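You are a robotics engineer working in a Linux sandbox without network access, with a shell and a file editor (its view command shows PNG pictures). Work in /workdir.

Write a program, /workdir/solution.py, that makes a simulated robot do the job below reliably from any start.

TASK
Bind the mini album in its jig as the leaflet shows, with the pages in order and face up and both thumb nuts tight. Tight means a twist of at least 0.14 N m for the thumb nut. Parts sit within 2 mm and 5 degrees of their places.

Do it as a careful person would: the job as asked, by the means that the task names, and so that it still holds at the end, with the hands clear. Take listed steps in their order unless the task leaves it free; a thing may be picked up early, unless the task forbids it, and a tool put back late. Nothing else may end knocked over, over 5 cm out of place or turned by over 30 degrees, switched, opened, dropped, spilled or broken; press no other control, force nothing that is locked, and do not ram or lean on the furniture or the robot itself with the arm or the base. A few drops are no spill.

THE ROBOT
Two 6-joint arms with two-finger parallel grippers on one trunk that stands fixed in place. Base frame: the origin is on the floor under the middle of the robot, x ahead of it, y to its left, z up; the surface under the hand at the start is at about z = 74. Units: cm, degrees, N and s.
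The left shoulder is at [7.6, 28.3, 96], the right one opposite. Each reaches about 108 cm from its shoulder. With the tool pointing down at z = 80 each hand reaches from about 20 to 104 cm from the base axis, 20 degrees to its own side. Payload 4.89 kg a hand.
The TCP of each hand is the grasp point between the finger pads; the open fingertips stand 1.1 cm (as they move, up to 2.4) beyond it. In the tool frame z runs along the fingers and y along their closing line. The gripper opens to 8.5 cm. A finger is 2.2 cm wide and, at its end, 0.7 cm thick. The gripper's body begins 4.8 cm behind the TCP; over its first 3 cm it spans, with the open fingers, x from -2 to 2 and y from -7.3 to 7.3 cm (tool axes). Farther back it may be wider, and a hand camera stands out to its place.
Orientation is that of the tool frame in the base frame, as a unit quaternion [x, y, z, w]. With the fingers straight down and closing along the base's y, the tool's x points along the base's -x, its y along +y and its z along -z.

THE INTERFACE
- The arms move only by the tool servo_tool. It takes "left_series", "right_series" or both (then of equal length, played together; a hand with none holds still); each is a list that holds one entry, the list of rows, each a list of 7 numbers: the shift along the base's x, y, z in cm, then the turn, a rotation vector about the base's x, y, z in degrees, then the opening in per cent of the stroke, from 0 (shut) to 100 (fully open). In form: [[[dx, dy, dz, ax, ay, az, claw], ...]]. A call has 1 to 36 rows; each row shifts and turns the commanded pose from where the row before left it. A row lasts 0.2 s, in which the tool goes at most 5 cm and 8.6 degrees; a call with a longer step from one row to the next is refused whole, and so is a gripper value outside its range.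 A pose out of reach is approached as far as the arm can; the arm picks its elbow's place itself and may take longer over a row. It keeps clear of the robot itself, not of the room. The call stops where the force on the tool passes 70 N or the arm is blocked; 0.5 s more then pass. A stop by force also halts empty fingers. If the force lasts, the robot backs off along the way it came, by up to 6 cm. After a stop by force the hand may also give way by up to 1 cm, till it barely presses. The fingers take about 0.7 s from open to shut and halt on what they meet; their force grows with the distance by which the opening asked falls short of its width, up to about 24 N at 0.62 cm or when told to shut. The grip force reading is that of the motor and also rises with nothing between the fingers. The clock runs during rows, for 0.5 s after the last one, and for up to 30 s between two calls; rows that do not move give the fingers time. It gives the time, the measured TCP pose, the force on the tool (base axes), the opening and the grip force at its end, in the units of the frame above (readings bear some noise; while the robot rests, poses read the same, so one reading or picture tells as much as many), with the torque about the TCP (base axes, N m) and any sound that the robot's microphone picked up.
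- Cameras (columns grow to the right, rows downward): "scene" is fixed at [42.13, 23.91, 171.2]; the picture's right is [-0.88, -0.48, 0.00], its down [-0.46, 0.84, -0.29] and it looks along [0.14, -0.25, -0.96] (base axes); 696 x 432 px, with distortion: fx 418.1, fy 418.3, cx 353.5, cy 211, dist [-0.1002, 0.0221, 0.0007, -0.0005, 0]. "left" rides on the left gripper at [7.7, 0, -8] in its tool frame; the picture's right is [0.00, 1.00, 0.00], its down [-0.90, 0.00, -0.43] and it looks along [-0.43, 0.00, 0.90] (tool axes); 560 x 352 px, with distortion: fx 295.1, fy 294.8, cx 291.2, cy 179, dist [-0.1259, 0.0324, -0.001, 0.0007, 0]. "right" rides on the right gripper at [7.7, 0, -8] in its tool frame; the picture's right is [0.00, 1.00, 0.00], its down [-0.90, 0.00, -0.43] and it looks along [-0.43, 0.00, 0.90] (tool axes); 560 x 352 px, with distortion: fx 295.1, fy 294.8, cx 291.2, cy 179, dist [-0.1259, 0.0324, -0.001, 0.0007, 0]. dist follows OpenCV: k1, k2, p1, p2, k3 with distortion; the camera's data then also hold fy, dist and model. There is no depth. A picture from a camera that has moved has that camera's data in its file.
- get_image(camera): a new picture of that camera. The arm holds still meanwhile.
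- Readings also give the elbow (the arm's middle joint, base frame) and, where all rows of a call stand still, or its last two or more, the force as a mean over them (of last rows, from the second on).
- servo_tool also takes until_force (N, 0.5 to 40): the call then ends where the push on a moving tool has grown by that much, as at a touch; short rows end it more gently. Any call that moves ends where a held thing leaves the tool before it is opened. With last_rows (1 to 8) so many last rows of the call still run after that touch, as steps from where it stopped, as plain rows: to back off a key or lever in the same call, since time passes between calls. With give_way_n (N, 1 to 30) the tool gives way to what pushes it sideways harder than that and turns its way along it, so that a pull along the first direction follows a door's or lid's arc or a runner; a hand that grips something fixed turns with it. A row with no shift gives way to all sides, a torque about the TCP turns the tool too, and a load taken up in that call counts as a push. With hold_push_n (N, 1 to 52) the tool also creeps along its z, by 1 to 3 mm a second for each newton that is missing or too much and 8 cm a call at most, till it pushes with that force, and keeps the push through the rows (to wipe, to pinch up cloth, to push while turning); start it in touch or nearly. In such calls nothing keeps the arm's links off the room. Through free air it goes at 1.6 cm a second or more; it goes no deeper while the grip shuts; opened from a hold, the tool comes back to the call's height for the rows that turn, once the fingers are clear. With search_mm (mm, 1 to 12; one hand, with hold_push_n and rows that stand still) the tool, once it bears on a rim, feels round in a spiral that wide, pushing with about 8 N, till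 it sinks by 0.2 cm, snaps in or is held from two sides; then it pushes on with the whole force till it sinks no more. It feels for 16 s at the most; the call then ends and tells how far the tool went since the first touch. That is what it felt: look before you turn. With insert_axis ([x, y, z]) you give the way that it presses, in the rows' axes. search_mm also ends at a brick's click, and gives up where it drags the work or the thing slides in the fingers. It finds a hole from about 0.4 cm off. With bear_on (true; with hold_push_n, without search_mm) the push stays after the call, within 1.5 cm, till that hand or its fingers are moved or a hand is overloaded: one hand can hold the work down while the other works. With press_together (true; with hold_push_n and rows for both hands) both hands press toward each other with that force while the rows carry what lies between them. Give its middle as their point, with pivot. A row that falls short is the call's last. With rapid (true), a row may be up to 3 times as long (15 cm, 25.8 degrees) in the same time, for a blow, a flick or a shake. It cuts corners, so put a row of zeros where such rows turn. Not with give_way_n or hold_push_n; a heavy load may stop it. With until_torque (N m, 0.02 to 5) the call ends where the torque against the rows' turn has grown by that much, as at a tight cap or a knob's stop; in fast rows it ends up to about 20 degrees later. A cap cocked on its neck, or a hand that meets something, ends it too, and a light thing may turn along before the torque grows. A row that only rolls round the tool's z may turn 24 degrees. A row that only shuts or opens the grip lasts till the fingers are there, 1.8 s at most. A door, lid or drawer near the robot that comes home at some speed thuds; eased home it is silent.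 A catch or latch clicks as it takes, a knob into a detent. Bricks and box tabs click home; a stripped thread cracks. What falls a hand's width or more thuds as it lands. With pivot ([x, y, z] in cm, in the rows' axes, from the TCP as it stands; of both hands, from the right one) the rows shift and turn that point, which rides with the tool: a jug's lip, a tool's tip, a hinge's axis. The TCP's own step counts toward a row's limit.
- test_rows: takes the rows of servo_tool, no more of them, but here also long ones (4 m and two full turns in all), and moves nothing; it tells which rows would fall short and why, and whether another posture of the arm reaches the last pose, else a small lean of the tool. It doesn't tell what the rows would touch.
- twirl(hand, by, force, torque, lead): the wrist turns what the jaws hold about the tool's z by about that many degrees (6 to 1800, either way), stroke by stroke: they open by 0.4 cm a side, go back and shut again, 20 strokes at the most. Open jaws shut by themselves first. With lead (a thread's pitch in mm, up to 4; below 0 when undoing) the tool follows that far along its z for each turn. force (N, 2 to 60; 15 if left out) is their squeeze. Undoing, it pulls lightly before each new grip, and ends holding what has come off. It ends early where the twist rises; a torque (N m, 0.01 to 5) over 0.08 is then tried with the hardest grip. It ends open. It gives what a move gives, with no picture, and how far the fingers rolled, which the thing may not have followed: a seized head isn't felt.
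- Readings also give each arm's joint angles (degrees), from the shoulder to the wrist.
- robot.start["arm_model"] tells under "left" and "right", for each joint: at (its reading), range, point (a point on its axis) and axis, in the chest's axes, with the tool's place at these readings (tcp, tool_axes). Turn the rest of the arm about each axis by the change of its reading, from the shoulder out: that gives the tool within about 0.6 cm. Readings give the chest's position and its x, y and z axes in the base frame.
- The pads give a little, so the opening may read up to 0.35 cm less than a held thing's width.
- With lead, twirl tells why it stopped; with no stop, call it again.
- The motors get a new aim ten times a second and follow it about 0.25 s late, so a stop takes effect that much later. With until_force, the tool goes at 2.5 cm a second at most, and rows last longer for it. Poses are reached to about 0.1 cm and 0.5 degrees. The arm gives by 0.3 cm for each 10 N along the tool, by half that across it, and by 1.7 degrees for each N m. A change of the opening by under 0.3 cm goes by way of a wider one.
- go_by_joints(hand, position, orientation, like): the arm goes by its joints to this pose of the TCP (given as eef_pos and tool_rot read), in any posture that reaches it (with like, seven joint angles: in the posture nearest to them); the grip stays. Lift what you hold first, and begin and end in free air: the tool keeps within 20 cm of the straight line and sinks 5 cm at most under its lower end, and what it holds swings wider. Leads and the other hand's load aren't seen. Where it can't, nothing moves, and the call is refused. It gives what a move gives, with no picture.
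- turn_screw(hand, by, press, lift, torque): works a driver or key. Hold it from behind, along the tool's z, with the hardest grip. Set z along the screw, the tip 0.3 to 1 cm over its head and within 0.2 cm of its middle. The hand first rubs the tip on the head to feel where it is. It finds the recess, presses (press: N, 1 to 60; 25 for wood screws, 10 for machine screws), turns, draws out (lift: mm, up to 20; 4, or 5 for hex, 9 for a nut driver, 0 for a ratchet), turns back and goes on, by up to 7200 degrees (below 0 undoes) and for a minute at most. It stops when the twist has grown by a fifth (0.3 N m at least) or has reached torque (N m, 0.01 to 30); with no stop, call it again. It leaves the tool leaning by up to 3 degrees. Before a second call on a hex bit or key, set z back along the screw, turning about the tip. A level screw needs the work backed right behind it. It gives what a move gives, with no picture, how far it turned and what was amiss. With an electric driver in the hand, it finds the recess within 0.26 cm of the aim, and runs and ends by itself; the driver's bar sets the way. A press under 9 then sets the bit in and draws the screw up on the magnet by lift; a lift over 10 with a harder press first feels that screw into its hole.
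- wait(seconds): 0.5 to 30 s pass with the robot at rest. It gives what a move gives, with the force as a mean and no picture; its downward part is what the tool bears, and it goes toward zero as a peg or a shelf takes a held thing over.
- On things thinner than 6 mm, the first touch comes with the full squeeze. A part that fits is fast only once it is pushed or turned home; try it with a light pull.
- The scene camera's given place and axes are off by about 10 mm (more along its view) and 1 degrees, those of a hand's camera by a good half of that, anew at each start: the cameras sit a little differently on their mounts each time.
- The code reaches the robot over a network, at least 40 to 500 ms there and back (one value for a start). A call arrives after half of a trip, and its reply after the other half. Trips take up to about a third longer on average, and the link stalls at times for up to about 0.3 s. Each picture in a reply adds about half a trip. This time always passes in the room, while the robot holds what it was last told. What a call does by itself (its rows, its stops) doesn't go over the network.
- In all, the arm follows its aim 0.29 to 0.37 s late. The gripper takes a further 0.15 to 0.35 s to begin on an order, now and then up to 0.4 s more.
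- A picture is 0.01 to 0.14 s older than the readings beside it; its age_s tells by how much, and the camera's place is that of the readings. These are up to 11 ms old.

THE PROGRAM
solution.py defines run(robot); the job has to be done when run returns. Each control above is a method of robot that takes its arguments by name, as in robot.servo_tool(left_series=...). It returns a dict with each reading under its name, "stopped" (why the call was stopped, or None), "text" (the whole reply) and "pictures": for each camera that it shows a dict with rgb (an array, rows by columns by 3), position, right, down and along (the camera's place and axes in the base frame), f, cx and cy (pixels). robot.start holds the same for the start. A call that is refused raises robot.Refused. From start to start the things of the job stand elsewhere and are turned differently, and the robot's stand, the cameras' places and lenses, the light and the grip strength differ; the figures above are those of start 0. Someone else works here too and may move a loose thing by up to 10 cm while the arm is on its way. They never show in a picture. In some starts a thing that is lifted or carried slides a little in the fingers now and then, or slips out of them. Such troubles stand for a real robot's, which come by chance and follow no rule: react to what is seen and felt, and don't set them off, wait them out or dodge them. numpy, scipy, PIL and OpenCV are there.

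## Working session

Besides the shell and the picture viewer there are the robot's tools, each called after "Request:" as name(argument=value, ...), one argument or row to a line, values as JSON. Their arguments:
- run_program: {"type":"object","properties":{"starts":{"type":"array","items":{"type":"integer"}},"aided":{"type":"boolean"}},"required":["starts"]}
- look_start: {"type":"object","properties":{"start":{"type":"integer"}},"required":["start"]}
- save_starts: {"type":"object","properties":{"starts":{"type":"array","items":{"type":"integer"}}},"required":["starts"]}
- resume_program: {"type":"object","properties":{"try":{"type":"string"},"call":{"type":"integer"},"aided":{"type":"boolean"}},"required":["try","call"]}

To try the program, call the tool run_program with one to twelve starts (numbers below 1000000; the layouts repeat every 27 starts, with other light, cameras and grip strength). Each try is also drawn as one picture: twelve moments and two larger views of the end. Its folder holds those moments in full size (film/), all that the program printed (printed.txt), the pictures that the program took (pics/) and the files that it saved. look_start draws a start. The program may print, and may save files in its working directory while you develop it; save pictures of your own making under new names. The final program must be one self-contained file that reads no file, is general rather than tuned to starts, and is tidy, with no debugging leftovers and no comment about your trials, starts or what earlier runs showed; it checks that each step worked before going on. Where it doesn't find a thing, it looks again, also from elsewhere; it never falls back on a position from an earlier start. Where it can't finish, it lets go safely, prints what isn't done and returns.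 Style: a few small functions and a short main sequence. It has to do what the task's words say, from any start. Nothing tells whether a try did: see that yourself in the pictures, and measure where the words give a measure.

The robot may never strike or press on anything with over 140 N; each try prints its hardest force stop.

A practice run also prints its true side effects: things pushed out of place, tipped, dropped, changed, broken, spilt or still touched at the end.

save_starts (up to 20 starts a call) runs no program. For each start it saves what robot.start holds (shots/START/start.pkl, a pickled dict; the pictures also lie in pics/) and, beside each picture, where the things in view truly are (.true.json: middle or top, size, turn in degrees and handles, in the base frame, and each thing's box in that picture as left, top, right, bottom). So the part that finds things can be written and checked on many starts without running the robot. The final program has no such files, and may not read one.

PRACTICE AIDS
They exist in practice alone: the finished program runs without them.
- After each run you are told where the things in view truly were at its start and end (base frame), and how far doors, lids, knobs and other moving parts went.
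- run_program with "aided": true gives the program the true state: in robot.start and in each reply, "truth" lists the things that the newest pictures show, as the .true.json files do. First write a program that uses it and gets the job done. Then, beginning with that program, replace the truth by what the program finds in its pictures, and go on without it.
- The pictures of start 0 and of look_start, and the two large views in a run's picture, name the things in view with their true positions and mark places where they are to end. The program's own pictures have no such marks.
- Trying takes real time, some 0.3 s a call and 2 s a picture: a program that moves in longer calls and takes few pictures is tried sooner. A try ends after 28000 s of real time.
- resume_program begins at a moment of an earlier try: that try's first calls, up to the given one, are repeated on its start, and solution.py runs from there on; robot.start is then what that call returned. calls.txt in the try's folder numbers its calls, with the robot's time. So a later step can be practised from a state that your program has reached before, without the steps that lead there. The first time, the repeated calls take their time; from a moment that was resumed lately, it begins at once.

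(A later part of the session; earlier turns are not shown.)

```bash
cd /workdir; cat src/d_job.py
```

```text
# ---------------------------------------------------------------- finding things

TRAVEL_Z = 83.0     # TCP height at which empty fingers pass over the posts
SPARE_REACH = 1.2
ATTEMPTS = 8


def note(*words):
    pass


class Bench:
    """What is known of the work: the jig, the stack in it and where loose parts were last seen."""

    def __init__(self, robot):
        self.robot = robot
        self.hands = [Hand(robot, "right"), Hand(robot, "left")]
        self.jig = None
        self.board = {}     # the back board's pose as each hand's camera measures it
        self.stack = []
        self.nuts_on = []
        self.seen = {kind: [] for kind in (*LEAFLET_ORDER, NUT)}
        self.overviews = []
        self.busy = None

    def use(self, hand):
        """Clears the other hand out of the way."""
        if self.busy is not hand:
            park(self.hands[self.hands[0] is hand])
        self.busy = hand

    def seat(self, hand, kind):
        """Where the next part is to lie."""
        height = sum(part.thickness for part in self.stack) + kind.thickness
        return self.board[hand] @ pose((0, BOARD.hole_y - kind.hole_y, height))

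    def table(self, hand):
        return self.board[hand][2, 3] - BOARD.thickness - REST_HEIGHT

    def post_top(self, hand):
        return self.board[hand][2, 3] + POST_HEIGHT

    def on_tip(self, hand, post):
        """The pose of a nut that just touches the tip of a post (0 or 1)."""
        return self.board[hand] @ pose(holes(BOARD)[post] + (0, 0, POST_HEIGHT + NUT.thickness))

    def on_cover(self, hand, post):
        return raised(self.on_tip(hand, post), sum(part.thickness for part in self.stack) - POST_HEIGHT)

    def is_loose(self, kind, part):
        """Whether a sighting lies on the mat's part of the table and is not something already bound."""
        ahead, aside = part[:2, 3] - self.jig[:2, 3]
        if not (-22 < ahead < 22.5 and abs(aside) < 42):
            return False
        if kind is NUT:
            return all(apart(part, done) > 3.0 for done in self.nuts_on)
        if kind is SPACER and self.stack[-1:] == [SPACER]:
            return apart(part, self.jig @ pose((0, BOARD.hole_y, 0))) > 1.5
        return True


def travel(hand, goal, opening=None):
    """Moves the empty hand to a pose, rising over the work on the way."""
    way = [goal]
    if apart(hand.aim, goal) > 1.0 or abs(yaw_of(goal @ inverse(hand.aim))) > 10:
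        ends = [raised(end, max(0.0, TRAVEL_Z - end[2, 3])) for end in (hand.aim, goal)]
        way = [end for end, low in zip(ends, (hand.aim, goal)) if low[2, 3] < TRAVEL_Z - 0.5] + way
    if not hand.move(*way, opening=opening, step=4.5, still=1):
        raise Trouble(f"the {hand.side} arm was stopped on its way: {hand.stopped}")


def park(hand):
    travel(hand, level((52, 36 * hand.sign, 97), 0) @ FINGERS_DOWN)


def view(hand, target, yaw, height, tilt=0.0):
    """A tool pose from which the hand's camera sees a point."""
    tool = level(np.add(target, (0, 0, height)), yaw) @ FINGERS_DOWN
    return hand.leaned(turned(tool, tilt * tool[:3, 1], target), target)


def scene_shot(bench):
    shot = Shot(bench.robot.get_image(camera="scene")["pictures"]["scene"])
    shot.balance_on_mat(*(((75, 0), 25) if bench.jig is None else (bench.jig[:2, 3], 15)))
    return shot


def find_jig(bench):
    """Looks with the scene camera, then with the arms drawn aside, then with each hand from above."""
    def shots():
        yield scene_shot(bench)
        for hand in bench.hands:
            park(hand)
        yield scene_shot(bench)
        for hand in bench.hands:
            bench.use(hand)
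            travel(hand, view(hand, (72, 10 * hand.sign, TABLE_Z), 0, 28), STROKE)
            shot = hand.look()
            shot.balance_on_mat((75, 0), 25)
            yield shot

    for shot in shots():
        found = match(shot, BOARD, level((75, 0, TABLE_Z + REST_HEIGHT + BOARD.thickness), 0), 35, least=0.55)
        if found:
            return found[0][1]
    raise Trouble("the jig with the back board was not found")


def measure_jig(bench, hand):
    """Views the back board from several sides; that gives its pose and the true place of the hand's camera."""
    bench.use(hand)
    own = -90 * hand.sign
    for extra in (0, 2):
        shots, boards = [], []
        for aside, yaw, height, tilt in ((12, 0, 15, 8), (-5, 0, 10, 0), (0, -0.7 * own, 8, 0), (0, 0, 8, 24),
                                         (5, 0, 7, 0), (0, own / 2, 8, -12), (0, own, 10, 22), (0, own, 7, 0)):
            centre = bench.jig[:3, 3]
            travel(hand, view(hand, centre + (0, aside * hand.sign, 0), yaw, height + extra, tilt), STROKE)
            shot = hand.look()
            if not shots:
                shot.balance_on_mat(centre, 15)
                hand.gain = shot.gain
            found = match(shot, BOARD, level(centre, 0), 6, least=0.5)
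            if found:
                shots.append(shot)
                boards.append(found[0][1])
        if len(shots) < 7:
            continue
        first = holes_first(shots[-1], BOARD, refine(shots[-1], BOARD, boards[-1], (2, 2, 1, 2, 2, 5))[0])
        boards = [board if board[:3, 0] @ first[:3, 0] > 0 else board @ level((0, 0, 0), 180) for board in boards]
        hand.mount, board, error = calibrate(shots, boards)
        note("mount", hand.side, V(inverse(CAMERA_MOUNT) @ hand.mount), P(board), round(error, 2))
        if error < 0.6:
            bench.jig = bench.board[hand] = board
            return
    raise Trouble(f"the {hand.side} camera could not measure the jig")


def sightings(bench, shot, kind):
    plane = level((*bench.jig[:2, 3], TABLE_Z + 1.4), 0)
    return [part for _, part in match(shot, kind, plane, 42, least=0.45) if bench.is_loose(kind, part)]


def overview(bench, hand, ahead, aside, height):
    bench.use(hand)
    travel(hand, view(hand, bench.jig[:3, 3] + (ahead, aside * hand.sign, 0), 0, height), STROKE)
    return hand.look()


def guesses(bench, kind):
    """Places to look for a part: where it was last seen, then what new pictures from several places show."""
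    while bench.seen[kind]:
        yield bench.seen[kind].pop(0)
    first = bench.busy or bench.hands[0]
    for place in ((-10, 14, 24), (5, 14, 20), (8, 2, 14), (8, 26, 14), (-12, 26, 14), (-14, 2, 14)):
        for hand in sorted(bench.hands, key=lambda hand: hand is not first):
            yield from sightings(bench, overview(bench, hand, *place), kind)


def survey(bench):
    """Measures the jig with both hands and notes where the loose parts lie."""
    bench.jig = find_jig(bench)
    for hand in bench.hands[::-1]:
        measure_jig(bench, hand)
        for place in ((5, 17, 20), (-11, 14, 24)):
            bench.overviews.append(overview(bench, hand, *place))
            for kind, known in bench.seen.items():
                if len(known) < (LEAFLET_ORDER + (NUT, NUT)).count(kind) or kind in (SPACER, NUT):
                    known += [part for part in sightings(bench, bench.overviews[-1], kind)
                              if part[1, 3] * hand.sign > -8 and all(apart(part, other) > 3 for other in known)]
    bench.seen[SPACER].sort(key=lambda part: -part[0, 3])
    for kind, known in bench.seen.items():
        note(kind.name, *map(P, known))


def reach_over(hand, part):
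    """By how much the arm could still stretch with its fingers pointing down just above a part."""
    return hand.spare_reach(level(part[:3, 3] + (0, 0, 3.5), 0) @ FINGERS_DOWN)


def grip_yaw(bench, hand, part):
    """The tool's yaw that shuts the fingers across a part, with the camera on the hand's own side at the jig."""
    return yaw_of(part) + (180 if np.sin(np.radians(yaw_of(bench.jig))) * hand.sign > 0 else 0)


def upright_spacer(bench, part):
    """A spacer is the same from both ends: take it the way round that lies nearer to the jig's."""
    return part if part[:3, 0] @ bench.jig[:3, 0] > 0 else part @ level((0, 0, 0), 180)


def best_match(bench, shot, kind, target):
    """The sighting of a loose part that fits best and lies nearest to where it is expected."""
    expected = level(target, 0)
    found = [fit for fit in match(shot, kind, expected, 11, least=0.35) if bench.is_loose(kind, fit[1])]
    return max(found, key=lambda fit: fit[0] - 0.1 * apart(fit[1], expected))[1] if found else None


def locate_flat(bench, hand, kind, guess):
    """Measures a loose page, spacer or cover from close by. Gives None if it is not there."""
    table = bench.table(hand)
    for _ in range(3):
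        guess = upright_spacer(bench, guess) if kind is SPACER else guess
        target = (*guess[:2, 3], table + REST_HEIGHT + kind.thickness)
        travel(hand, view(hand, target, grip_yaw(bench, hand, guess), 7), min(STROKE, kind.width + 3.0))
        shot = hand.look()
        part = best_match(bench, shot, kind, target)
        if part is None:
            return None
        part, agree = measure(shot, kind, part, (0.8, 0.8, 1.4, 20, 10, 6))
        part = holes_first(shot, kind, part) if kind is PINK else upright_spacer(bench, part) if kind is SPACER else part
        if apart(part, guess) < 3.0 and part[:3, 0] @ guess[:3, 0] > 0.9:
            break
        guess = part
    for top in (table + kind.thickness, target[2]):
        if abs(part[2, 3] - top) < 0.3 and tilt_of(part) < 3:
            part, agree = refine(shot, kind, level((*part[:2, 3], top), yaw_of(part)), (1, 1, 0.01, 0.01, 0.01, 5), (4, 2.5))
    fit = fitness(shot, kind, [part])[0]
    note("look", kind.name, P(part), round(agree, 2), round(float(fit), 2))
    above_table = apply(part, outline(kind)[0])[:, 2].min() > table - 0.2
    return part if agree > (0.7 if kind is SPACER else 0.5) and fit > 0.55 and above_table else None


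def locate_nut(bench, hand, guess):
    """Measures a loose nut from two sides, which also gives its height. Gives None if it is not there."""
    shots, tops = [], []
    for aside, tilt in ((7, 0), (0, 0)):
        target = (*guess[:2, 3], bench.table(hand) + NUT.thickness)
        travel(hand, view(hand, np.add(target, (0, aside * hand.sign, 0)), 0, 8, tilt), STROKE)
        shots.append(hand.look())
        guess = best_match(bench, shots[-1], NUT, target)
        if guess is None:
            return None
        tops.append(refine(shots[-1], NUT, guess, (1, 1, 1, 0.01, 0.01, 0.01), (8, 4, 2.5))[0][:3, 3])
    nut, agree = refine(shots[-1], NUT, pose(triangulate(shots, tops)), (1, 1, 0.02, 0.01, 0.01, 0.01), (4, 2.5))
    fit = fitness(shots[-1], NUT, [nut])[0]
    note("look", NUT.name, P(nut), round(agree, 2), round(float(fit), 2))
    return nut if agree > 0.5 and fit > 0.55 and nut[2, 3] > target[2] - 0.4 else None


def find(bench, kind, preferred=()):
    """A loose part, as measured by the nearer hand or by a preferred one that reaches it."""
    for guess in guesses(bench, kind):
        able = [hand for hand in preferred if reach_over(hand, guess) > SPARE_REACH]
        hand = max(able or bench.hands, key=lambda hand: reach_over(hand, guess))
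        bench.use(hand)
        part = locate_nut(bench, hand, guess) if kind is NUT else locate_flat(bench, hand, kind, guess)
        if part is not None:
            return hand, part
    raise Trouble(f"no loose {kind.name} was found")


def clutter(shots, frame, half_length, half_width):
    """The share of a rectangle on the table that the pictures do not show to be bare mat."""
    x, y = np.meshgrid(np.arange(-half_length, half_length + 0.1, 0.5), np.arange(-half_width, half_width + 0.1, 0.5))
    points = apply(frame, np.stack([x, y, 0 * x], -1))
    shown, taken = False, False
    for shot in shots:
        pixels = shot.project(points)
        shown |= shot.sees(pixels)
        taken |= shot.sees(pixels) & (shot.sample(shot.hsv[..., 0], pixels) < 170)
    return np.mean(taken | ~shown)


def free_spot(bench, hand, kind, takers):
    """The nearest bare place that the hand reaches as it now stands and at which a taker can point straight down.

    Gives the place and the tool's pose just above it."""
    tips = pose(apply(hand.aim, (0, 0, fingertip(hand.width))))
    low = raised(hand.aim, TABLE_Z + 1.5 - lowest_fingertip(hand.aim, hand.width))
    spots = [level((*(bench.jig[:2, 3] + (ahead, aside)), TABLE_Z), yaw_of(bench.jig))
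             for ahead in range(-22, 17, 2) for aside in range(-30, 31, 2)]
    for spot in sorted(spots, key=lambda spot: apart(spot, tips)):
        tool = shifted(low, (*(spot - tips)[:2, 3], 0))
        if (min(hand.spare_reach(tool), max(reach_over(taker, spot) for taker in takers)) > SPARE_REACH + 1.5
                and clutter(bench.overviews, spot, kind.length / 2 + 2, kind.width / 2 + 2) < 0.01):
            return spot, tool
    raise Trouble("there is no free place on the mat")


# ---------------------------------------------------------------- handling parts

DEPTH = 0.4     # of the fingertips below a flat part


def lowest_fingertip(tool, opening):
    corners = [(x, side * (opening / 2 + y), fingertip(opening)) for x in (-1.1, 1.1) for side in (-1, 1) for y in (0, 0.7)]
    return apply(tool, corners)[:, 2].min()


def span_of(kind, part):
    """A part's width as seen from above."""
    return kind.width if kind is NUT else kind.width * np.hypot(*part[:2, 1])


def plan_grip(bench, hand, kind, part):
    """The tool's pose for a flat part, leaned as little as brings both the part and its seat within reach."""
    seat, span = raised(bench.seat(hand, kind), 4.5), span_of(kind, part)
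    flat = raised(level(part[:3, 3], yaw_of(part)), -abs(part[2, 1]) * kind.width / 2)
    straight = level((0, 0, 0), grip_yaw(bench, hand, part) - yaw_of(part)) @ FINGERS_DOWN
    leans = sorted(((roll, pitch) for roll in range(-30, 31, 2) for pitch in range(-20, 21, 2)),
                   key=lambda lean: np.hypot(lean[0] * max(1.0, kind.width / 2.5), lean[1]))
    for roll, pitch in leans:
        grip = pose(rotvec=(roll, pitch, 0)) @ straight
        pads = apply(grip, [(0, side * span / 2, fingertip(span)) for side in (-1, 1)])
        grip = shifted(grip, -pads.mean(0) * (1, 1, 0) - (0, 0, pads[:, 2].mean() + kind.thickness + DEPTH))
        if min(hand.spare_reach(raised(flat @ grip, 2)), hand.spare_reach(seat @ grip)) > SPARE_REACH:
            note("lean", roll, pitch)
            return flat @ grip
    raise Trouble(f"the {kind.name} is out of reach")


def pick(hand, kind, part, tool):
    """Comes down on a part along the fingers, grips it and lifts it clear; gives its pose in the tool's frame."""
    span = span_of(kind, part)
    above = tool @ pose((0, 0, -kind.thickness - DEPTH - 1.0))
    travel(hand, above, span + 1.3)
    hand.home_in(above, 0.15)
    state("above %s" % (hand.tool[:3, 3] - above[:3, 3]), hand)
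    if not hand.move(tool, step=0.5, until_force=3):
        state("touch", hand)
        hand.move(raised(hand.aim, fingertip(span + 0.6) - fingertip(span + 1.3)), opening=span + 0.6, still=1)
        hand.move(tool, step=0.3, until_force=3)
        state("touch again", hand)
    hand.grip(span - 0.8)
    state("grip", hand)
    held = inverse(hand.tool) @ part
    hand.move(raised(hand.aim, 1.5), step=1.0)
    if hand.is_empty() or hand.width > span + 0.5:
        raise Trouble(f"the grip on the {kind.name} failed")
    return held


def carry(hand, kind, goal):
    """Takes the held part to a pose above the posts, staying low until it comes near them."""
    start = hand.aim
    share = max(0.0, 1 - (kind.length / 2 + HOLE_X + 2.5) / max(apart(start, goal), 0.1))
    climb = shifted(start, np.r_[share * (goal - start)[:2, 3], max(0.0, goal[2, 3] - start[2, 3])])
    hand.move(hand.leaned(climb, climb[:3, 3]), goal, step=3.0, still=1)
    state("carried", hand)
    if hand.stopped:
        raise Trouble(f"the {kind.name} did not reach the posts: {hand.stopped}")


def in_hand(hand, kind, held):
    """Measures where the held part sits in the tool's frame; the pads keep it midway between them."""
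    if hand.is_empty():
        raise Trouble(f"the {kind.name} has left the fingers")
    squared = turned(held, (0, 0, -((yaw_of(held) + 90) % 180 - 90)), held[:3, 3])
    shot = hand.look()
    slack = (0.7, 0.2, 0.5, 1.5 * kind.width, 10, 1.5)
    part, agree = measure(shot, kind, shot.tool @ shifted(squared, (0, -held[1, 3], 0)), slack)
    note("held", V(inverse(shot.tool @ held) @ part), round(agree, 2), (inverse(shot.tool) @ part)[:3, 3], hand.width)
    if agree < 0.45:
        raise Trouble(f"the {kind.name} sits badly between the fingers")
    return inverse(shot.tool) @ part


def let_go(hand):
    hand.grip(min(STROKE, hand.width + 1.0))
    hand.move(raised(hand.aim, 3.5), step=1.5)


def lay_down(bench, hand, kind, takers):
    """Sets what the hand holds down on the mat, within reach of one of the takers, and notes where it is."""
    spot, tool = free_spot(bench, hand, kind, takers)
    travel(hand, tool)
    hand.move(raised(tool, -2.5), step=0.5, until_force=2.5)
    state("laid", hand)
    let_go(hand)
    bench.seen[kind].insert(0, spot)


def recover(bench, hand, kind, takers):
    """Frees the hand after a mishap. Tells whether it still had the part and has laid it down."""
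    try:
        if not hand.is_empty():
            lay_down(bench, hand, kind, takers)
            return True
    except Trouble as trouble:
        note("TROUBLE", trouble)
        if not hand.is_empty():
            raise
    let_go(hand)
    return False


def look_round(bench, hand, kind):
    """Notes anew where parts of a kind lie, the nearest to the hand first."""
    place = hand.aim
    found = sightings(bench, overview(bench, hand, -3, 10, 20), kind)
    others = [part for part in bench.seen[kind] if all(apart(part, other) > 3 for other in found)]
    bench.seen[kind] = sorted(found, key=lambda part: apart(part, place)) + others


# ---------------------------------------------------------------- pages, spacers and cover

def thread(bench, hand, kind, held):
    """Carries the held part over the posts, lowers it along them and lets go just above its seat."""
    seat = bench.seat(hand, kind)
    entry = raised(seat, bench.post_top(hand) + kind.thickness - seat[2, 3])
    hover = entry @ inverse(held)
    carry(hand, kind, raised(hover, 0.7 + max(0.0, bench.post_top(hand) - lowest_fingertip(hover, kind.width))))
    held = in_hand(hand, kind, held)
    start = hand.leaned(raised(entry, 0.3) @ inverse(held), apply(entry, (0, kind.hole_y, 0.3)), 0.6)
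    seated = raised(start, seat[2, 3] - entry[2, 3] - 0.3)
    obstacle = seat[2, 3] - kind.thickness + (bench.stack[-1].picture_height if bench.stack else 0)
    gap = max(0.1, obstacle + 0.15 - lowest_fingertip(seated, kind.width + 0.5))
    note("gap", round(gap, 2), round(tilt_of(start), 1), round(hand.spare_reach(start), 1))
    if tilt_of(start) > 28 or tilt_of(start @ held) > 6 or gap > entry[2, 3] - seat[2, 3] - 0.35:
        raise Trouble(f"the {kind.name} cannot be threaded in this grip")
    hand.move(start, step=1.0, still=1)
    hand.home_in(start)
    if not hand.work_down(raised(seated, gap)) and hand.tool[2, 3] > start[2, 3] - 0.75:
        raise Trouble(f"the holes of the {kind.name} miss the posts")
    let_go(hand)


def on_posts(bench, hand, kind, part):
    """Whether both holes of a part are at the posts."""
    posts = apply(bench.board[hand], holes(BOARD))
    return np.linalg.norm((apply(part, holes(kind)) - posts)[:, :2], axis=1).max() < 0.5


def press_down(bench, hand, kind):
    """Pushes a part that hangs on the posts home, with the shut fingertips midway between them.

    Tells whether they got down to the height of its seat."""
    tips = bench.seat(hand, kind) @ pose((0, kind.hole_y, 0))
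    tool = level(tips[:3, 3], yaw_of(tips) + 90) @ FINGERS_DOWN @ pose((0, 0, -fingertip(0)))
    tool = hand.leaned(raised(tool, 4.0), tips[:3, 3] + (0, 0, 4.0))
    travel(hand, tool, 0.0)
    home = hand.work_down(raised(tool, tips[2, 3] + 0.1 - lowest_fingertip(tool, 0)))
    hand.move(tool, step=1.5)
    return home


def look_at_stack(bench, hand, kind):
    """The pose of the part if it is on both posts, or else None."""
    seat = bench.seat(hand, kind)
    travel(hand, view(hand, seat[:3, 3], 0, 7, -15), STROKE)
    shot = hand.look()
    part, agree = refine(shot, kind, seat, (0.05, 0.05, 0.5, 5, 5, 1), (8, 4, 2.5))
    if agree < 0.65:
        part, agree = measure(shot, kind, raised(seat, 0.8), (0.3, 0.3, 1.0, 15, 6, 2))
    fit = fitness(shot, kind, [part])[0]
    note("stack", V(inverse(seat) @ part), round(agree, 2), round(float(fit), 2))
    return part if agree > 0.45 and fit > 0.55 and on_posts(bench, hand, kind, part) else None


def settle(bench, hand, kind):
    """Tells whether the part now lies flat on the stack, after pressing it down where it hangs on the posts."""
    pressed = False
    for _ in range(4):
        part = look_at_stack(bench, hand, kind)
        if part is None:
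            return False
        if pressed or apply(part, holes(kind))[:, 2].max() < bench.seat(hand, kind)[2, 3] + 0.38:
            return True
        pressed = press_down(bench, hand, kind)
    raise Trouble(f"the {kind.name} does not slide down the posts")


def add_to_stack(bench, kind):
    for _ in range(ATTEMPTS):
        hand, part = find(bench, kind)
        try:
            if not on_posts(bench, hand, kind, part):
                thread(bench, hand, kind, pick(hand, kind, part, plan_grip(bench, hand, kind, part)))
        except Trouble as trouble:
            note("TROUBLE", trouble)
            if recover(bench, hand, kind, [hand]):
                continue
        if settle(bench, hand, kind):
            bench.stack.append(kind)
            return
        look_round(bench, hand, kind)
    raise Trouble(f"the {kind.name} did not get onto the posts")


# ---------------------------------------------------------------- thumb nuts

NUT_GRIP = 1.0      # depth of the fingertips below the nut's top
NUT_PITCH = 1.0     # mm
NUT_TORQUE = 0.2    # N m; what is asked of the wrist
NUT_TIGHT = 0.16    # N m; what will do where the pads slip first
HALF_STROKE = 143   # degrees
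NUT_OPEN, NUT_LIGHT = NUT.width + 0.9, NUT.width - 0.35


def nut_tool(nut, yaw=0.0):
    return level(nut[:3, 3] + (0, 0, fingertip(NUT.width) - NUT_GRIP), yaw) @ FINGERS_DOWN


def nut_grip(hand, nut):
    """The tool's pose for a loose nut; for one that is far off it leans away from the shoulder."""
    x, y = nut[:2, 3] - (PAN_AXIS[0], hand.sign * PAN_AXIS[1])
    tips = nut[:3, 3] - (0, 0, NUT_GRIP)
    tool = hand.leaned(nut_tool(nut, np.degrees(np.arctan2(y, x))), tips, SPARE_REACH)
    return raised(tool, 0.6 * (tips[2] - lowest_fingertip(tool, NUT.width)))


def set_on_post(bench, hand, post, held):
    """Lowers the held nut onto a post, feels for the post if it does not sink at once, and starts its thread."""
    on_tip = bench.on_tip(hand, post)
    tool = shifted(nut_tool(on_tip), on_tip[:3, 3] - apply(nut_tool(on_tip), held[:3, 3]))
    carry(hand, NUT, raised(tool, 1.1))
    hand.home_in(raised(tool, 1.1))
    hand.move(raised(tool, -0.9), step=0.25, until_force=3)
    state("touch %.2f" % (hand.tool[2, 3] - tool[2, 3]), hand)
    if hand.is_empty():
        raise Trouble("the thumb nut has left the fingers")
    if hand.tool[2, 3] > tool[2, 3] - 0.3:
        hand.feel_for_post()
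        state("sunk %.2f" % (hand.tool[2, 3] - tool[2, 3]), hand)
        hand.move(shifted(hand.aim, (*(on_tip - hand.aim)[:2, 3], 0)))
    hand.roll(hand.middle_yaw - HALF_STROKE, NUT_LIGHT, until_torque=0.1)
    let_go(hand)


def run_down(hand):
    """Spins the nut down its thread in long strokes with a light grip, until it begins to bear."""
    for stroke in range(9):
        free = hand.roll(hand.middle_yaw - HALF_STROKE, NUT_LIGHT, until_torque=0.08)
        state("stroke %d yaw %.0f T %s t %.0f" % (stroke, hand.lean_and_yaw(hand.tool)[3], hand.reply[hand.side + "_wrist_torque"], hand.reply["t"]), hand)
        if not free:
            return
        hand.roll(hand.middle_yaw + HALF_STROKE, NUT_OPEN)


def tighten(hand):
    """Twists the nut up to its torque, lets go and tells whether it got tight."""
    tight = any(hand.twirl(360, NUT_TORQUE, NUT_PITCH) >= NUT_TIGHT for _ in range(4))
    let_go(hand)
    return tight


def nut_gap(bench, hand, post):
    """How far the nut on a post stands above the cover, or None if no nut is seen there."""
    seat = bench.on_cover(hand, post)
    travel(hand, view(hand, seat[:3, 3], 0, 4), NUT.width + 3)
    shot = hand.look()
    nut, agree = refine(shot, NUT, seat, (0.05, 0.05, 0.6, 0.01, 0.01, 0.01))
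    note("nut", V(inverse(seat) @ nut), round(agree, 2), fitness(shot, NUT, [nut]))
    return nut[2, 3] - seat[2, 3] if agree > 0.45 else None


def reach_round(bench, hand, post):
    """Brings the open fingers down round the nut on a post."""
    bench.use(hand)
    tool = nut_tool(bench.on_cover(hand, post))
    travel(hand, raised(tool, 2.0), NUT_OPEN)
    hand.home_in(raised(tool, 2.0), 0.1)
    if not hand.move(tool, step=0.5, until_force=4):
        raise Trouble("the fingers do not pass round the thumb nut")
    hand.home_in(tool, 0.08)


def start_nut(bench, post):
    """Brings a loose nut onto a post. Gives the hand that did it."""
    spare = {hand: hand.spare_reach(nut_tool(bench.on_tip(hand, post))) for hand in bench.hands}
    turners = [hand for hand in bench.hands if spare[hand] >= min(SPARE_REACH, max(spare.values()))]
    for _ in range(ATTEMPTS):
        hand, nut = find(bench, NUT, turners)
        try:
            held = pick(hand, NUT, nut, nut_grip(hand, nut))
            if hand not in turners or tilt_of(hand.aim) > 0.5:
                lay_down(bench, hand, NUT, turners)
                continue
            set_on_post(bench, hand, post, held)
        except Trouble as trouble:
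            note("TROUBLE", trouble)
            if recover(bench, hand, NUT, turners):
                continue
        if hand in turners and nut_gap(bench, hand, post) is not None:
            return hand
        look_round(bench, hand, NUT)
    raise Trouble("no thumb nut got onto the post")


def fasten(bench, post):
    """Screws a nut onto a post until it is tight and seen to bear on the cover. Gives the hand that did it."""
    gap = None
    for _ in range(3):
        if gap is None:
            hand = start_nut(bench, post)
        reach_round(bench, hand, post)
        run_down(hand)
        tight = tighten(hand)
        gap = nut_gap(bench, hand, post)
        if tight and gap is not None and gap < 0.2:
            bench.nuts_on.append(bench.on_cover(hand, post))
            return hand
    raise Trouble("a thumb nut does not get tight")


def retighten(bench, hand, post):
    """The second nut may take load off the first, so that one is tried again."""
    reach_round(bench, hand, post)
    if not tighten(hand):
        raise Trouble("the first thumb nut does not get tight")
```

```bash
cd /workdir; cat src/a_geom.py src/b_vision.py src/e_main.py
```

```text
"""Binds the mini album: threads pages, spacers and cover on the posts, then tightens both thumb nuts.

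Poses are 4x4 matrices in the base frame (cm). A flat part has its origin in the middle of its top
face, x along its length, y toward its holes and z up. A nut has its origin in the middle of its top.
"""
import re
from dataclasses import dataclass

import cv2
import numpy as np
from scipy.ndimage import gaussian_filter1d, map_coordinates
from scipy.optimize import least_squares
from scipy.spatial.transform import Rotation


@dataclass(frozen=True)
class Kind:
    """The shape and look of a part; `picture` is a patch of other colour (half length, from y, to y)."""
    name: str
    colour: str
    length: float
    width: float
    thickness: float
    hole_y: float = 0.0
    picture: tuple = ()
    picture_height: float = 0.0
    ground: str = ""


PHOTO = (4.3, -2.15, 0.6)
BOARD = Kind("back board", "teal", 11.8, 5.8, 0.3, 1.9, ground="wood")
RED = Kind("red page", "red", 11.2, 5.2, 0.2, 1.85, PHOTO, 0.25)
YELLOW = Kind("yellow page", "yellow", 11.2, 5.2, 0.2, 1.85, PHOTO, 0.25)
BLUE = Kind("blue page", "blue", 11.2, 5.2, 0.2, 1.85, PHOTO, 0.25)
PINK = Kind("pink page", "pink", 11.2, 5.2, 0.2, 1.85)
COVER = Kind("cover", "teal", 11.8, 5.8, 0.3, 1.9, (2.5, -2.0, 0.0))
SPACER = Kind("spacer strip", "dark", 11.2, 1.5, 0.3)
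NUT = Kind("thumb nut", "brass", 2.2, 2.2, 1.4)
LEAFLET_ORDER = (RED, SPACER, YELLOW, SPACER, BLUE, SPACER, PINK, COVER)

HOLE_X, HOLE_RADIUS = 3.8, 0.3
POST_HEIGHT = 2.9       # above the back board
TABLE_Z = 74.0
REST_HEIGHT = 1.2       # of the ribs and of the jig's plate, above the table


# ---------------------------------------------------------------- geometry

def pose(position=(0, 0, 0), rotvec=(0, 0, 0)):
    out = np.eye(4)
    out[:3, :3] = Rotation.from_rotvec(rotvec, degrees=True).as_matrix()
    out[:3, 3] = position
    return out


def level(position, yaw):
    return pose(position, (0, 0, yaw))


def shifted(frame, shift):
    return pose(shift) @ frame


def raised(frame, height):
    return shifted(frame, (0, 0, height))


def turned(frame, rotvec, point):
    """The frame turned about a point; the rotation vector is in base axes."""
    return pose(point) @ pose(rotvec=rotvec) @ pose(-np.asarray(point)) @ frame


def apply(frame, points):
    return np.asarray(points, float) @ frame[:3, :3].T + frame[:3, 3]


def inverse(frame):
    return np.linalg.inv(frame)


def rotvec_of(frame):
    return Rotation.from_matrix(frame[:3, :3]).as_rotvec(degrees=True)


def yaw_of(frame):
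    return np.degrees(np.arctan2(frame[1, 0], frame[0, 0]))


def tilt_of(frame):
    return np.degrees(np.arccos(min(1.0, abs(frame[2, 2]))))


def apart(a, b):
    """The level distance between two poses."""
    return np.linalg.norm(a[:2, 3] - b[:2, 3])


def holes(kind):
    return np.array([[-HOLE_X, kind.hole_y, 0], [HOLE_X, kind.hole_y, 0]])


FINGERS_DOWN = pose(rotvec=(0, 180, 0))
CAMERA_MOUNT = pose((7.7, 0, -8), (0, -25.5, 0)) @ pose(rotvec=(0, 0, 90))


def fingertip(opening):
    """How far the fingertips stand beyond the TCP; they swing forward as they shut."""
    return np.sqrt(6.06 ** 2 - (opening / 2 - 0.5) ** 2) - 3.66


# ---------------------------------------------------------------- pictures

COLOURS = {  # hue from, hue to, least and most saturation
    "red": (350, 374, 0.45, 1.0), "pink": (320, 362, 0.13, 0.43), "yellow": (41, 62, 0.52, 1.0),
    "blue": (210, 240, 0.42, 1.0), "teal": (155, 198, 0.33, 1.0), "wood": (10, 44, 0.17, 0.7),
    "brass": (37, 64, 0.47, 1.0)}
MAT_COLOUR = np.array([0.9, 1.0, 1.1])


class Shot:
    """A picture with its camera's pose, white balance and the region that the fingers hide."""

    def __init__(self, picture, camera=None, gain=1.0):
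        self.picture = picture
        self.camera = self.given_pose(picture) if camera is None else camera
        self.size = np.array(picture["rgb"].shape[1::-1])
        self.hidden = np.zeros(picture["rgb"].shape[:2], np.uint8)
        self.tool = None
        self.balance(gain)

    @staticmethod
    def given_pose(picture):
        axes = np.array([picture["right"], picture["down"], picture["along"]], float).T
        return pose(picture["position"], Rotation.from_matrix(axes).as_rotvec(degrees=True))

    def balance(self, gain):
        self.gain = gain
        self.rgb = (self.picture["rgb"] * gain).astype(np.float32)
        self.hsv = cv2.cvtColor(cv2.GaussianBlur(self.rgb, (0, 0), 0.7), cv2.COLOR_RGB2HSV)
        self.masks = {}

    def balance_on_mat(self, centre, reach):
        """Takes the bluer half of the greyish pixels round a place on the table to be the mat."""
        pixels, seen = self.plan(level((*centre[:2], TABLE_Z), 0), reach, 0.5, self.picture["rgb"])
        pixels = pixels[seen].astype(float)
        pixels = pixels[(pixels.min(1) > 0.55 * pixels.max(1)) & (pixels.min(1) > 45) & (pixels.max(1) < 235)]
        if len(pixels) > 200:
            ratios = pixels / pixels[:, 1:2]
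            blueness = ratios[:, 2] / ratios[:, 0]
            self.balance(MAT_COLOUR / np.median(ratios[blueness >= np.median(blueness)], 0))

    def hide_fingers(self, opening):
        tip, inner = fingertip(opening), opening / 2
        for side in (-1, 1):
            for half, near, far, top, bottom in ((1.2, inner - 0.03, inner + 0.9, tip - 4.2, tip + 0.05),
                                                 (1.4, inner + 0.4, inner + 2.0, tip - 5.0, tip - 2.5),
                                                 (1.9, inner + 0.7, inner + 3.0, tip - 6.0, tip - 4.6)):
                box = [(x, side * y, z) for x in (-half, half) for y in (near, far) for z in (top, bottom)]
                corners = np.clip(self.project(apply(self.tool, box)), -2000, 2000).astype(np.int32)
                cv2.fillConvexPoly(self.hidden, cv2.convexHull(corners), 1)

    def project(self, points, camera=None):
        local = apply(inverse(self.camera if camera is None else camera), points)
        x, y = np.moveaxis(local[..., :2] / np.maximum(local[..., 2:], 1e-3), -1, 0)
        k1, k2, p1, p2, k3 = self.picture["dist"]
        r2 = np.minimum(x * x + y * y, 4.0)
        radial = 1 + r2 * (k1 + r2 * (k2 + r2 * k3))
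        u = x * radial + 2 * p1 * x * y + p2 * (r2 + 2 * x * x)
        v = y * radial + p1 * (r2 + 2 * y * y) + 2 * p2 * x * y
        return np.stack([self.picture["f"] * u + self.picture["cx"], self.picture["fy"] * v + self.picture["cy"]], -1)

    def sample(self, image, pixels):
        return map_coordinates(image, [pixels[..., 1], pixels[..., 0]], order=1, mode="nearest")

    def colours(self, pixels):
        return np.stack([self.sample(self.rgb[..., channel], pixels) for channel in range(3)], -1)

    def sees(self, pixels):
        return np.all((pixels > 1) & (pixels < self.size - 2), -1) & (self.sample(self.hidden, pixels) == 0)

    def plan(self, frame, reach, cell, image):
        """The image laid on the xy plane of a frame (rows along y), and where the picture shows that plane."""
        steps = np.arange(-round(reach / cell), round(reach / cell) + 1) * cell
        x, y = np.meshgrid(steps, steps)
        pixels = self.project(apply(frame, np.stack([x, y, 0 * x], -1))).astype(np.float32)
        return cv2.remap(image, pixels[..., 0], pixels[..., 1], cv2.INTER_LINEAR), self.sees(pixels)

    def mask(self, colour):
        if colour not in self.masks:
            hue, saturation, value = np.moveaxis(self.hsv, -1, 0)
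            if colour == "dark":
                mat = (abs(hue - 210) < 40) & (abs(saturation - 0.2) < 0.12) & (value > 50) & (self.hidden == 0)
                usual = np.median(value[mat]) if mat.sum() > 500 else 0.8 * np.median(value)
                shaded_mat = (abs(hue - 220) < 50) & (saturation > 0.11)
                found = (value < 0.72 * usual) & (saturation < 0.33) & ~shaded_mat
            else:
                first, last, least, most = COLOURS[colour]
                found = ((hue - first) % 360 < last - first) & (saturation > least) & (saturation <= most)
                found &= value > 25
            self.masks[colour] = found.astype(np.float32)
        return self.masks[colour]


def pattern(kind, x, y):
    """The regions that make up a part's look, as (colour, +1 if it is there or -1 if not, region)."""
    if kind is NUT:
        radius = np.hypot(x, y)
        ring = (radius > 1.4) & (radius < 2.3)
        sectors = [("brass", -1, ring & (along > radius / 2)) for along in (x, -x, y, -y)]
        return [("brass", 1, radius < 0.95)] + sectors
    outside = np.maximum(abs(x) - kind.length / 2, abs(y) - kind.width / 2)
    body, ring = outside < -0.1, (outside > 0.1) & (outside < 0.9)
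    regions = [(kind.colour, -1, ring & side) for side in
               (abs(x) > kind.length / 2, y > kind.width / 2, y < -kind.width / 2)]
    if kind.picture:
        half, low, high = kind.picture
        patch = np.maximum(abs(x) - half, abs(y - (low + high) / 2) - (high - low) / 2)
        regions.append((kind.colour, -1, patch < -0.2))
        body &= patch > 0.15
    else:
        regions.append((kind.colour, 1, body & (abs(x) < 2.2) & (abs(y) < 1.8)))
    if kind.ground:
        regions.append((kind.ground, 1, (outside > 0.4) & (outside < 1.4)))
    return regions + [(kind.colour, 1, body & (x < 0)), (kind.colour, 1, body & (x >= 0))]


def match(shot, kind, frame, reach, turns=None, least=0.25):
    """Where the part's look fits on the xy plane of a frame, as (score, pose), the best first."""
    cell = 0.25 if reach > 15 else 0.15
    half = int((kind.length / 2 + 2.2) / cell)
    if turns is None:
        turns = [0] if kind is NUT else np.arange(0, 360 if kind.picture else 180, 5)
    x, y = np.meshgrid(*[np.arange(-half, half + 1) * cell] * 2)
    plans, best, best_turn = {}, -1.0, 0.0
    for turn in turns:
        cos, sin = np.cos(np.radians(turn)), np.sin(np.radians(turn))
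        scores = []
        for colour, sign, region in pattern(kind, cos * x + sin * y, cos * y - sin * x):
            if colour not in plans:
                mask, seen = shot.plan(frame, reach + half * cell, cell, shot.mask(colour))
                plans[colour] = (2 * mask - 1) * seen
            kernel = (sign * region / region.sum()).astype(np.float32)
            scores.append(cv2.matchTemplate(plans[colour], kernel, cv2.TM_CCORR))
        score = 0.6 * np.min(scores, 0) + 0.4 * np.mean(scores, 0)
        best_turn = np.where(score > best, turn, best_turn)
        best = np.maximum(best, score)
    found = []
    while best.max() > least and len(found) < 8:
        row, column = np.unravel_index(best.argmax(), best.shape)
        place = (np.array([column, row]) - len(best) // 2) * cell
        found.append((best[row, column], frame @ level((*place, 0), best_turn[row, column])))
        rows, columns = np.ogrid[:len(best), :len(best)]
        local = apply(level((0, 0, 0), -best_turn[row, column]),
                      np.stack(np.broadcast_arrays(columns - column, rows - row, 0), -1) * cell)
        best[(abs(local[..., 0]) < 0.9 * kind.length) & (abs(local[..., 1]) < 0.9 * kind.width)] = -1
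    return found


def fitness(shot, kind, parts):
    """How well the picture's colours fit the part at each of these poses, from -1 to 1."""
    x, y = np.meshgrid(np.arange(-7, 7, 0.11), np.arange(-4, 4, 0.11))
    parts, scores = np.array(parts), []
    for colour, sign, region in pattern(kind, x, y):
        points = np.random.default_rng(0).choice(np.stack([x, y, 0 * x], -1)[region], 60)
        pixels = shot.project(points @ parts[:, :3, :3].transpose(0, 2, 1) + parts[:, None, :3, 3])
        scores.append(np.mean(sign * (2 * shot.sample(shot.mask(colour), pixels) - 1) * shot.sees(pixels), 1))
    return 0.3 * np.min(scores, 0) + 0.7 * np.mean(scores, 0)


def search(shot, kind, part, slack, seed):
    """Finds a pose that may be far from the first one, by drawing poses ever closer round those that fit best."""
    random = np.random.default_rng(seed)
    mean, spread = np.zeros(6), np.diag(np.square(slack))
    for _ in range(16):
        trials = random.multivariate_normal(mean, spread, 250)
        changes = np.tile(np.eye(4), (len(trials), 1, 1))
        changes[:, :3, :3], changes[:, :3, 3] = Rotation.from_rotvec(trials[:, 3:], True).as_matrix(), trials[:, :3]
        best = trials[np.argsort(fitness(shot, kind, part @ changes))[-25:]]
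        mean, spread = best.mean(0), 0.4 * spread + 0.6 * np.cov(best.T)
    return part @ pose(mean[:3], mean[3:])


def holes_first(shot, kind, part):
    """Of the two ways round that a plain rectangle can lie, the one with dark spots where the holes are."""
    def brightness(frame):
        spots = holes(kind)[:, None] + 0.4 * np.array([(x, y, 0) for x in np.linspace(-1, 1, 7) for y in np.linspace(-1, 1, 7)])
        values = shot.sample(shot.hsv[..., 2], shot.project(apply(frame, spots)))
        return np.mean(np.percentile(values, 8, axis=1) / np.percentile(values, 75, axis=1))
    return min((part, part @ level((0, 0, 0), 180)), key=brightness)


def outline(kind):
    """Points on the edges of a part's top face, with their normals that point out of the material."""
    angles = np.arange(24) * np.pi / 12
    circle = np.stack([np.cos(angles), np.sin(angles), 0 * angles], 1)
    if kind is NUT:
        return circle * kind.width / 2, circle
    a, b = kind.length / 2, kind.width / 2
    points, normals = [], []
    for side in (-1, 1):
        points += [(u, side * b, 0) for u in np.linspace(0.5 - a, a - 0.5, 20)]
        points += [(side * a, u, 0) for u in np.linspace(0.35 - b, b - 0.35, 10)]
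        normals += [(0, side, 0)] * 20 + [(side, 0, 0)] * 10
    points, normals = np.array(points, float), np.array(normals, float)
    if kind is BOARD:
        free = np.where(normals[:, 0] == 0, abs(points[:, 0]) < 4.1, abs(points[:, 1]) < 1.5)
        return points[free], normals[free]
    rims = [centre + HOLE_RADIUS * circle[::2] for centre in holes(kind)]
    return np.vstack([points, *rims]), np.vstack([normals, -circle[::2], -circle[::2]])


def likeness(shot, kind, part, colours):
    """How much colours resemble the part as this picture shows it, from 0 to 1."""
    points, normals = outline(kind)
    pixels = shot.project(apply(part, points - 0.3 * normals))
    pixels = pixels[shot.sees(pixels) & (shot.sample(shot.mask(kind.colour), pixels) > 0.9)]
    if len(pixels) < 5:
        return np.zeros(colours.shape[:-1])
    own = np.median(shot.colours(pixels), 0)
    scale = np.maximum(colours @ own / (own @ own), 1e-3)
    tint = np.linalg.norm(colours - scale[..., None] * own, axis=-1) / (0.1 * scale * np.linalg.norm(own) + 6)
    return np.exp(-tint ** 2 - (np.log(scale) / 0.55) ** 2)


def visible_outline(shot, kind, part, widest_wall):
    """The outline's points that show as a clean edge, with their pixels and their normals in the picture."""
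    points, normals = outline(kind)
    pixels = shot.project(apply(part, points))
    tangent = shot.project(apply(part, points + 0.01 * np.cross((0, 0, 1), normals))) - pixels
    outward = tangent[:, ::-1] * (1, -1) / np.linalg.norm(tangent, axis=1, keepdims=True)
    outward *= np.sign(np.sum(outward * (shot.project(apply(part, points + 0.01 * normals)) - pixels), 1))[:, None]
    lower = points - (0, 0, kind.thickness)
    lower_pixels = shot.project(apply(part, lower))
    wall = np.sum(outward * (lower_pixels - pixels), 1)
    usable = (wall < widest_wall) | (kind is NUT)
    if kind is SPACER:  # its walls are as dark as its top, so their lower edge is what shows
        on_rim = (abs(points[:, 0]) < kind.length / 2) & (abs(points[:, 1]) < kind.width / 2)
        usable |= ~on_rim | (wall > 0.8 * wall[on_rim].max())
        points, pixels = np.where(wall[:, None] > 0, lower, points), np.where(wall[:, None] > 0, lower_pixels, pixels)
    usable &= shot.sees(pixels)
    return points[usable], pixels[usable], outward[usable]


def find_edges(shot, kind, part, reach):
    """Looks `reach` pixels to both sides of the outline.

    Gives the model's points, the pixels found for them, their normals and how many were looked for."""
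    points, pixels, outward = visible_outline(shot, kind, part, 0.35 if reach < 6 else 5.0)
    steps = np.arange(-reach - 3, reach + 3.01, 0.25)
    lines = pixels[:, None] + steps[None, :, None] * outward[:, None]
    colours = shot.colours(lines)
    slope = 4 * np.linalg.norm(gaussian_filter1d(colours, 3, axis=1, order=1), axis=2)
    own, seen = likeness(shot, kind, part, colours), shot.sees(lines)
    middle, before, after = slope[:, 12:-12], slope[:, 11:-13], slope[:, 13:-11]
    merit = np.sqrt(middle) * own[:, :-24] * (1 - 0.9 * own[:, 24:])
    merit *= (middle >= before) & (middle > after) & (middle > 2.5) & seen[:, :-24] & seen[:, 24:]
    at = np.arange(len(points)), merit.argmax(1)
    bend = np.minimum(before[at] - 2 * middle[at] + after[at], -1e-6)
    offset = steps[12:-12][at[1]] + 0.125 * (before[at] - after[at]) / bend
    good = merit[at] > 0.35
    return points[good], (pixels + offset[:, None] * outward)[good], outward[good], len(points)


def edge_errors(shot, part, edges, camera=None):
    points, pixels, outward, _ = edges
    return np.sum((shot.project(apply(part, points), camera) - pixels) * outward, 1)


def refine(shot, kind, part, slack, reaches=(14, 8, 4, 2.5)):
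    """Fits the outline to the picture. `slack` is the doubt in the first pose (its own axes; cm, degrees).

    Gives the pose and the share of the outline that agrees with it."""
    change = np.zeros(6)
    for reach in reaches:
        edges = find_edges(shot, kind, part @ pose(change[:3], change[3:]), reach)

        def errors(trial):
            return edge_errors(shot, part @ pose(trial[:3], trial[3:]), edges)

        for _ in range(3):
            weight = 1 / np.sqrt(1 + (errors(change) / (reach / 5)) ** 2) / (reach / 3)
            change = least_squares(lambda trial: np.r_[errors(trial) * weight, trial / slack], change, max_nfev=4).x
    agree = np.sum(abs(errors(change)) < 1.0) / max(edges[3], 12 if kind is NUT else 25)
    return part @ pose(change[:3], change[3:]), agree


def measure(shot, kind, part, slack):
    """Like refine, but searches more widely where the outline does not fit at once."""
    near = np.minimum(slack, (1, 1, 1, 6, 6, 6))
    fits = [refine(shot, kind, part, near)]
    while max(agree for _, agree in fits) < 0.7 and len(fits) < 7:
        fits.append(refine(shot, kind, search(shot, kind, part, slack, len(fits)), near, (8, 4, 2.5)))
    return max(fits, key=lambda fit: fit[1] + fitness(shot, kind, fit[:1])[0])


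def triangulate(shots, points):
    """Where the lines of sight meet that run from each shot's camera through its point."""
    eyes = [shot.camera[:3, 3] for shot in shots]
    across = [np.eye(3) - np.outer(ray, ray) / (ray @ ray) for ray in np.subtract(points, eyes)]
    return np.linalg.solve(sum(across), sum(matrix @ eye for matrix, eye in zip(across, eyes)))


def calibrate(shots, board):
    """Finds the camera's true place on its hand together with the board's pose, from several views of the board."""
    views = [refine(shot, BOARD, guess, (2, 2, 1, 2, 2, 5))[0] for shot, guess in zip(shots, board)]
    edges = [find_edges(shot, BOARD, view, 2.5) for shot, view in zip(shots, views)]
    start = level((*views[0][:2, 3], TABLE_Z + REST_HEIGHT + BOARD.thickness), yaw_of(views[0]))
    slack = np.array([1, 1, 1, 2, 2, 2, 5, 5, 0.1, 10])

    def unpack(x):
        return CAMERA_MOUNT @ pose(x[:3], x[3:6]), start @ level(x[6:9], x[9])

    def errors(x):
        mount, frame = unpack(x)
        return np.concatenate([edge_errors(shot, frame, found, shot.tool @ mount) for shot, found in zip(shots, edges)])

    x = np.zeros(10)
    for scale in (100, 2, 0.7, 0.4, 0.4):
        weight = 1 / np.sqrt(1 + (errors(x) / scale) ** 2)
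        x = least_squares(lambda trial: np.r_[errors(trial) * weight, trial / slack], x).x
    return *unpack(x), np.median(abs(errors(x)))


# ---------------------------------------------------------------- the job

def clear_away(bench):
    """Lowers anything still held until it bears on something, lets go and draws both hands back."""
    for hand in bench.hands:
        try:
            if hand.width > hand.opening + 0.25:
                hand.move(raised(hand.aim, TABLE_Z - lowest_fingertip(hand.aim, hand.width)), step=0.5, until_force=3)
                let_go(hand)
            park(hand)
        except (Trouble, bench.robot.Refused) as trouble:
            print(f"The {hand.side} hand could not be drawn back: {trouble}")


def run(robot):
    bench = Bench(robot)
    try:
        survey(bench)
        for kind in LEAFLET_ORDER:
            add_to_stack(bench, kind)
        hands = [fasten(bench, post) for post in (0, 1)]
        retighten(bench, hands[0], 0)
        print("The album is bound and both thumb nuts are tight.")
    except (Trouble, robot.Refused) as trouble:
        missing = [kind.name for kind in (*LEAFLET_ORDER, NUT, NUT)][len(bench.stack) + len(bench.nuts_on):]
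        print(f"Stopped because {trouble}. Not done: {', '.join(missing) or 'the last tightening'}.")
    clear_away(bench)
```

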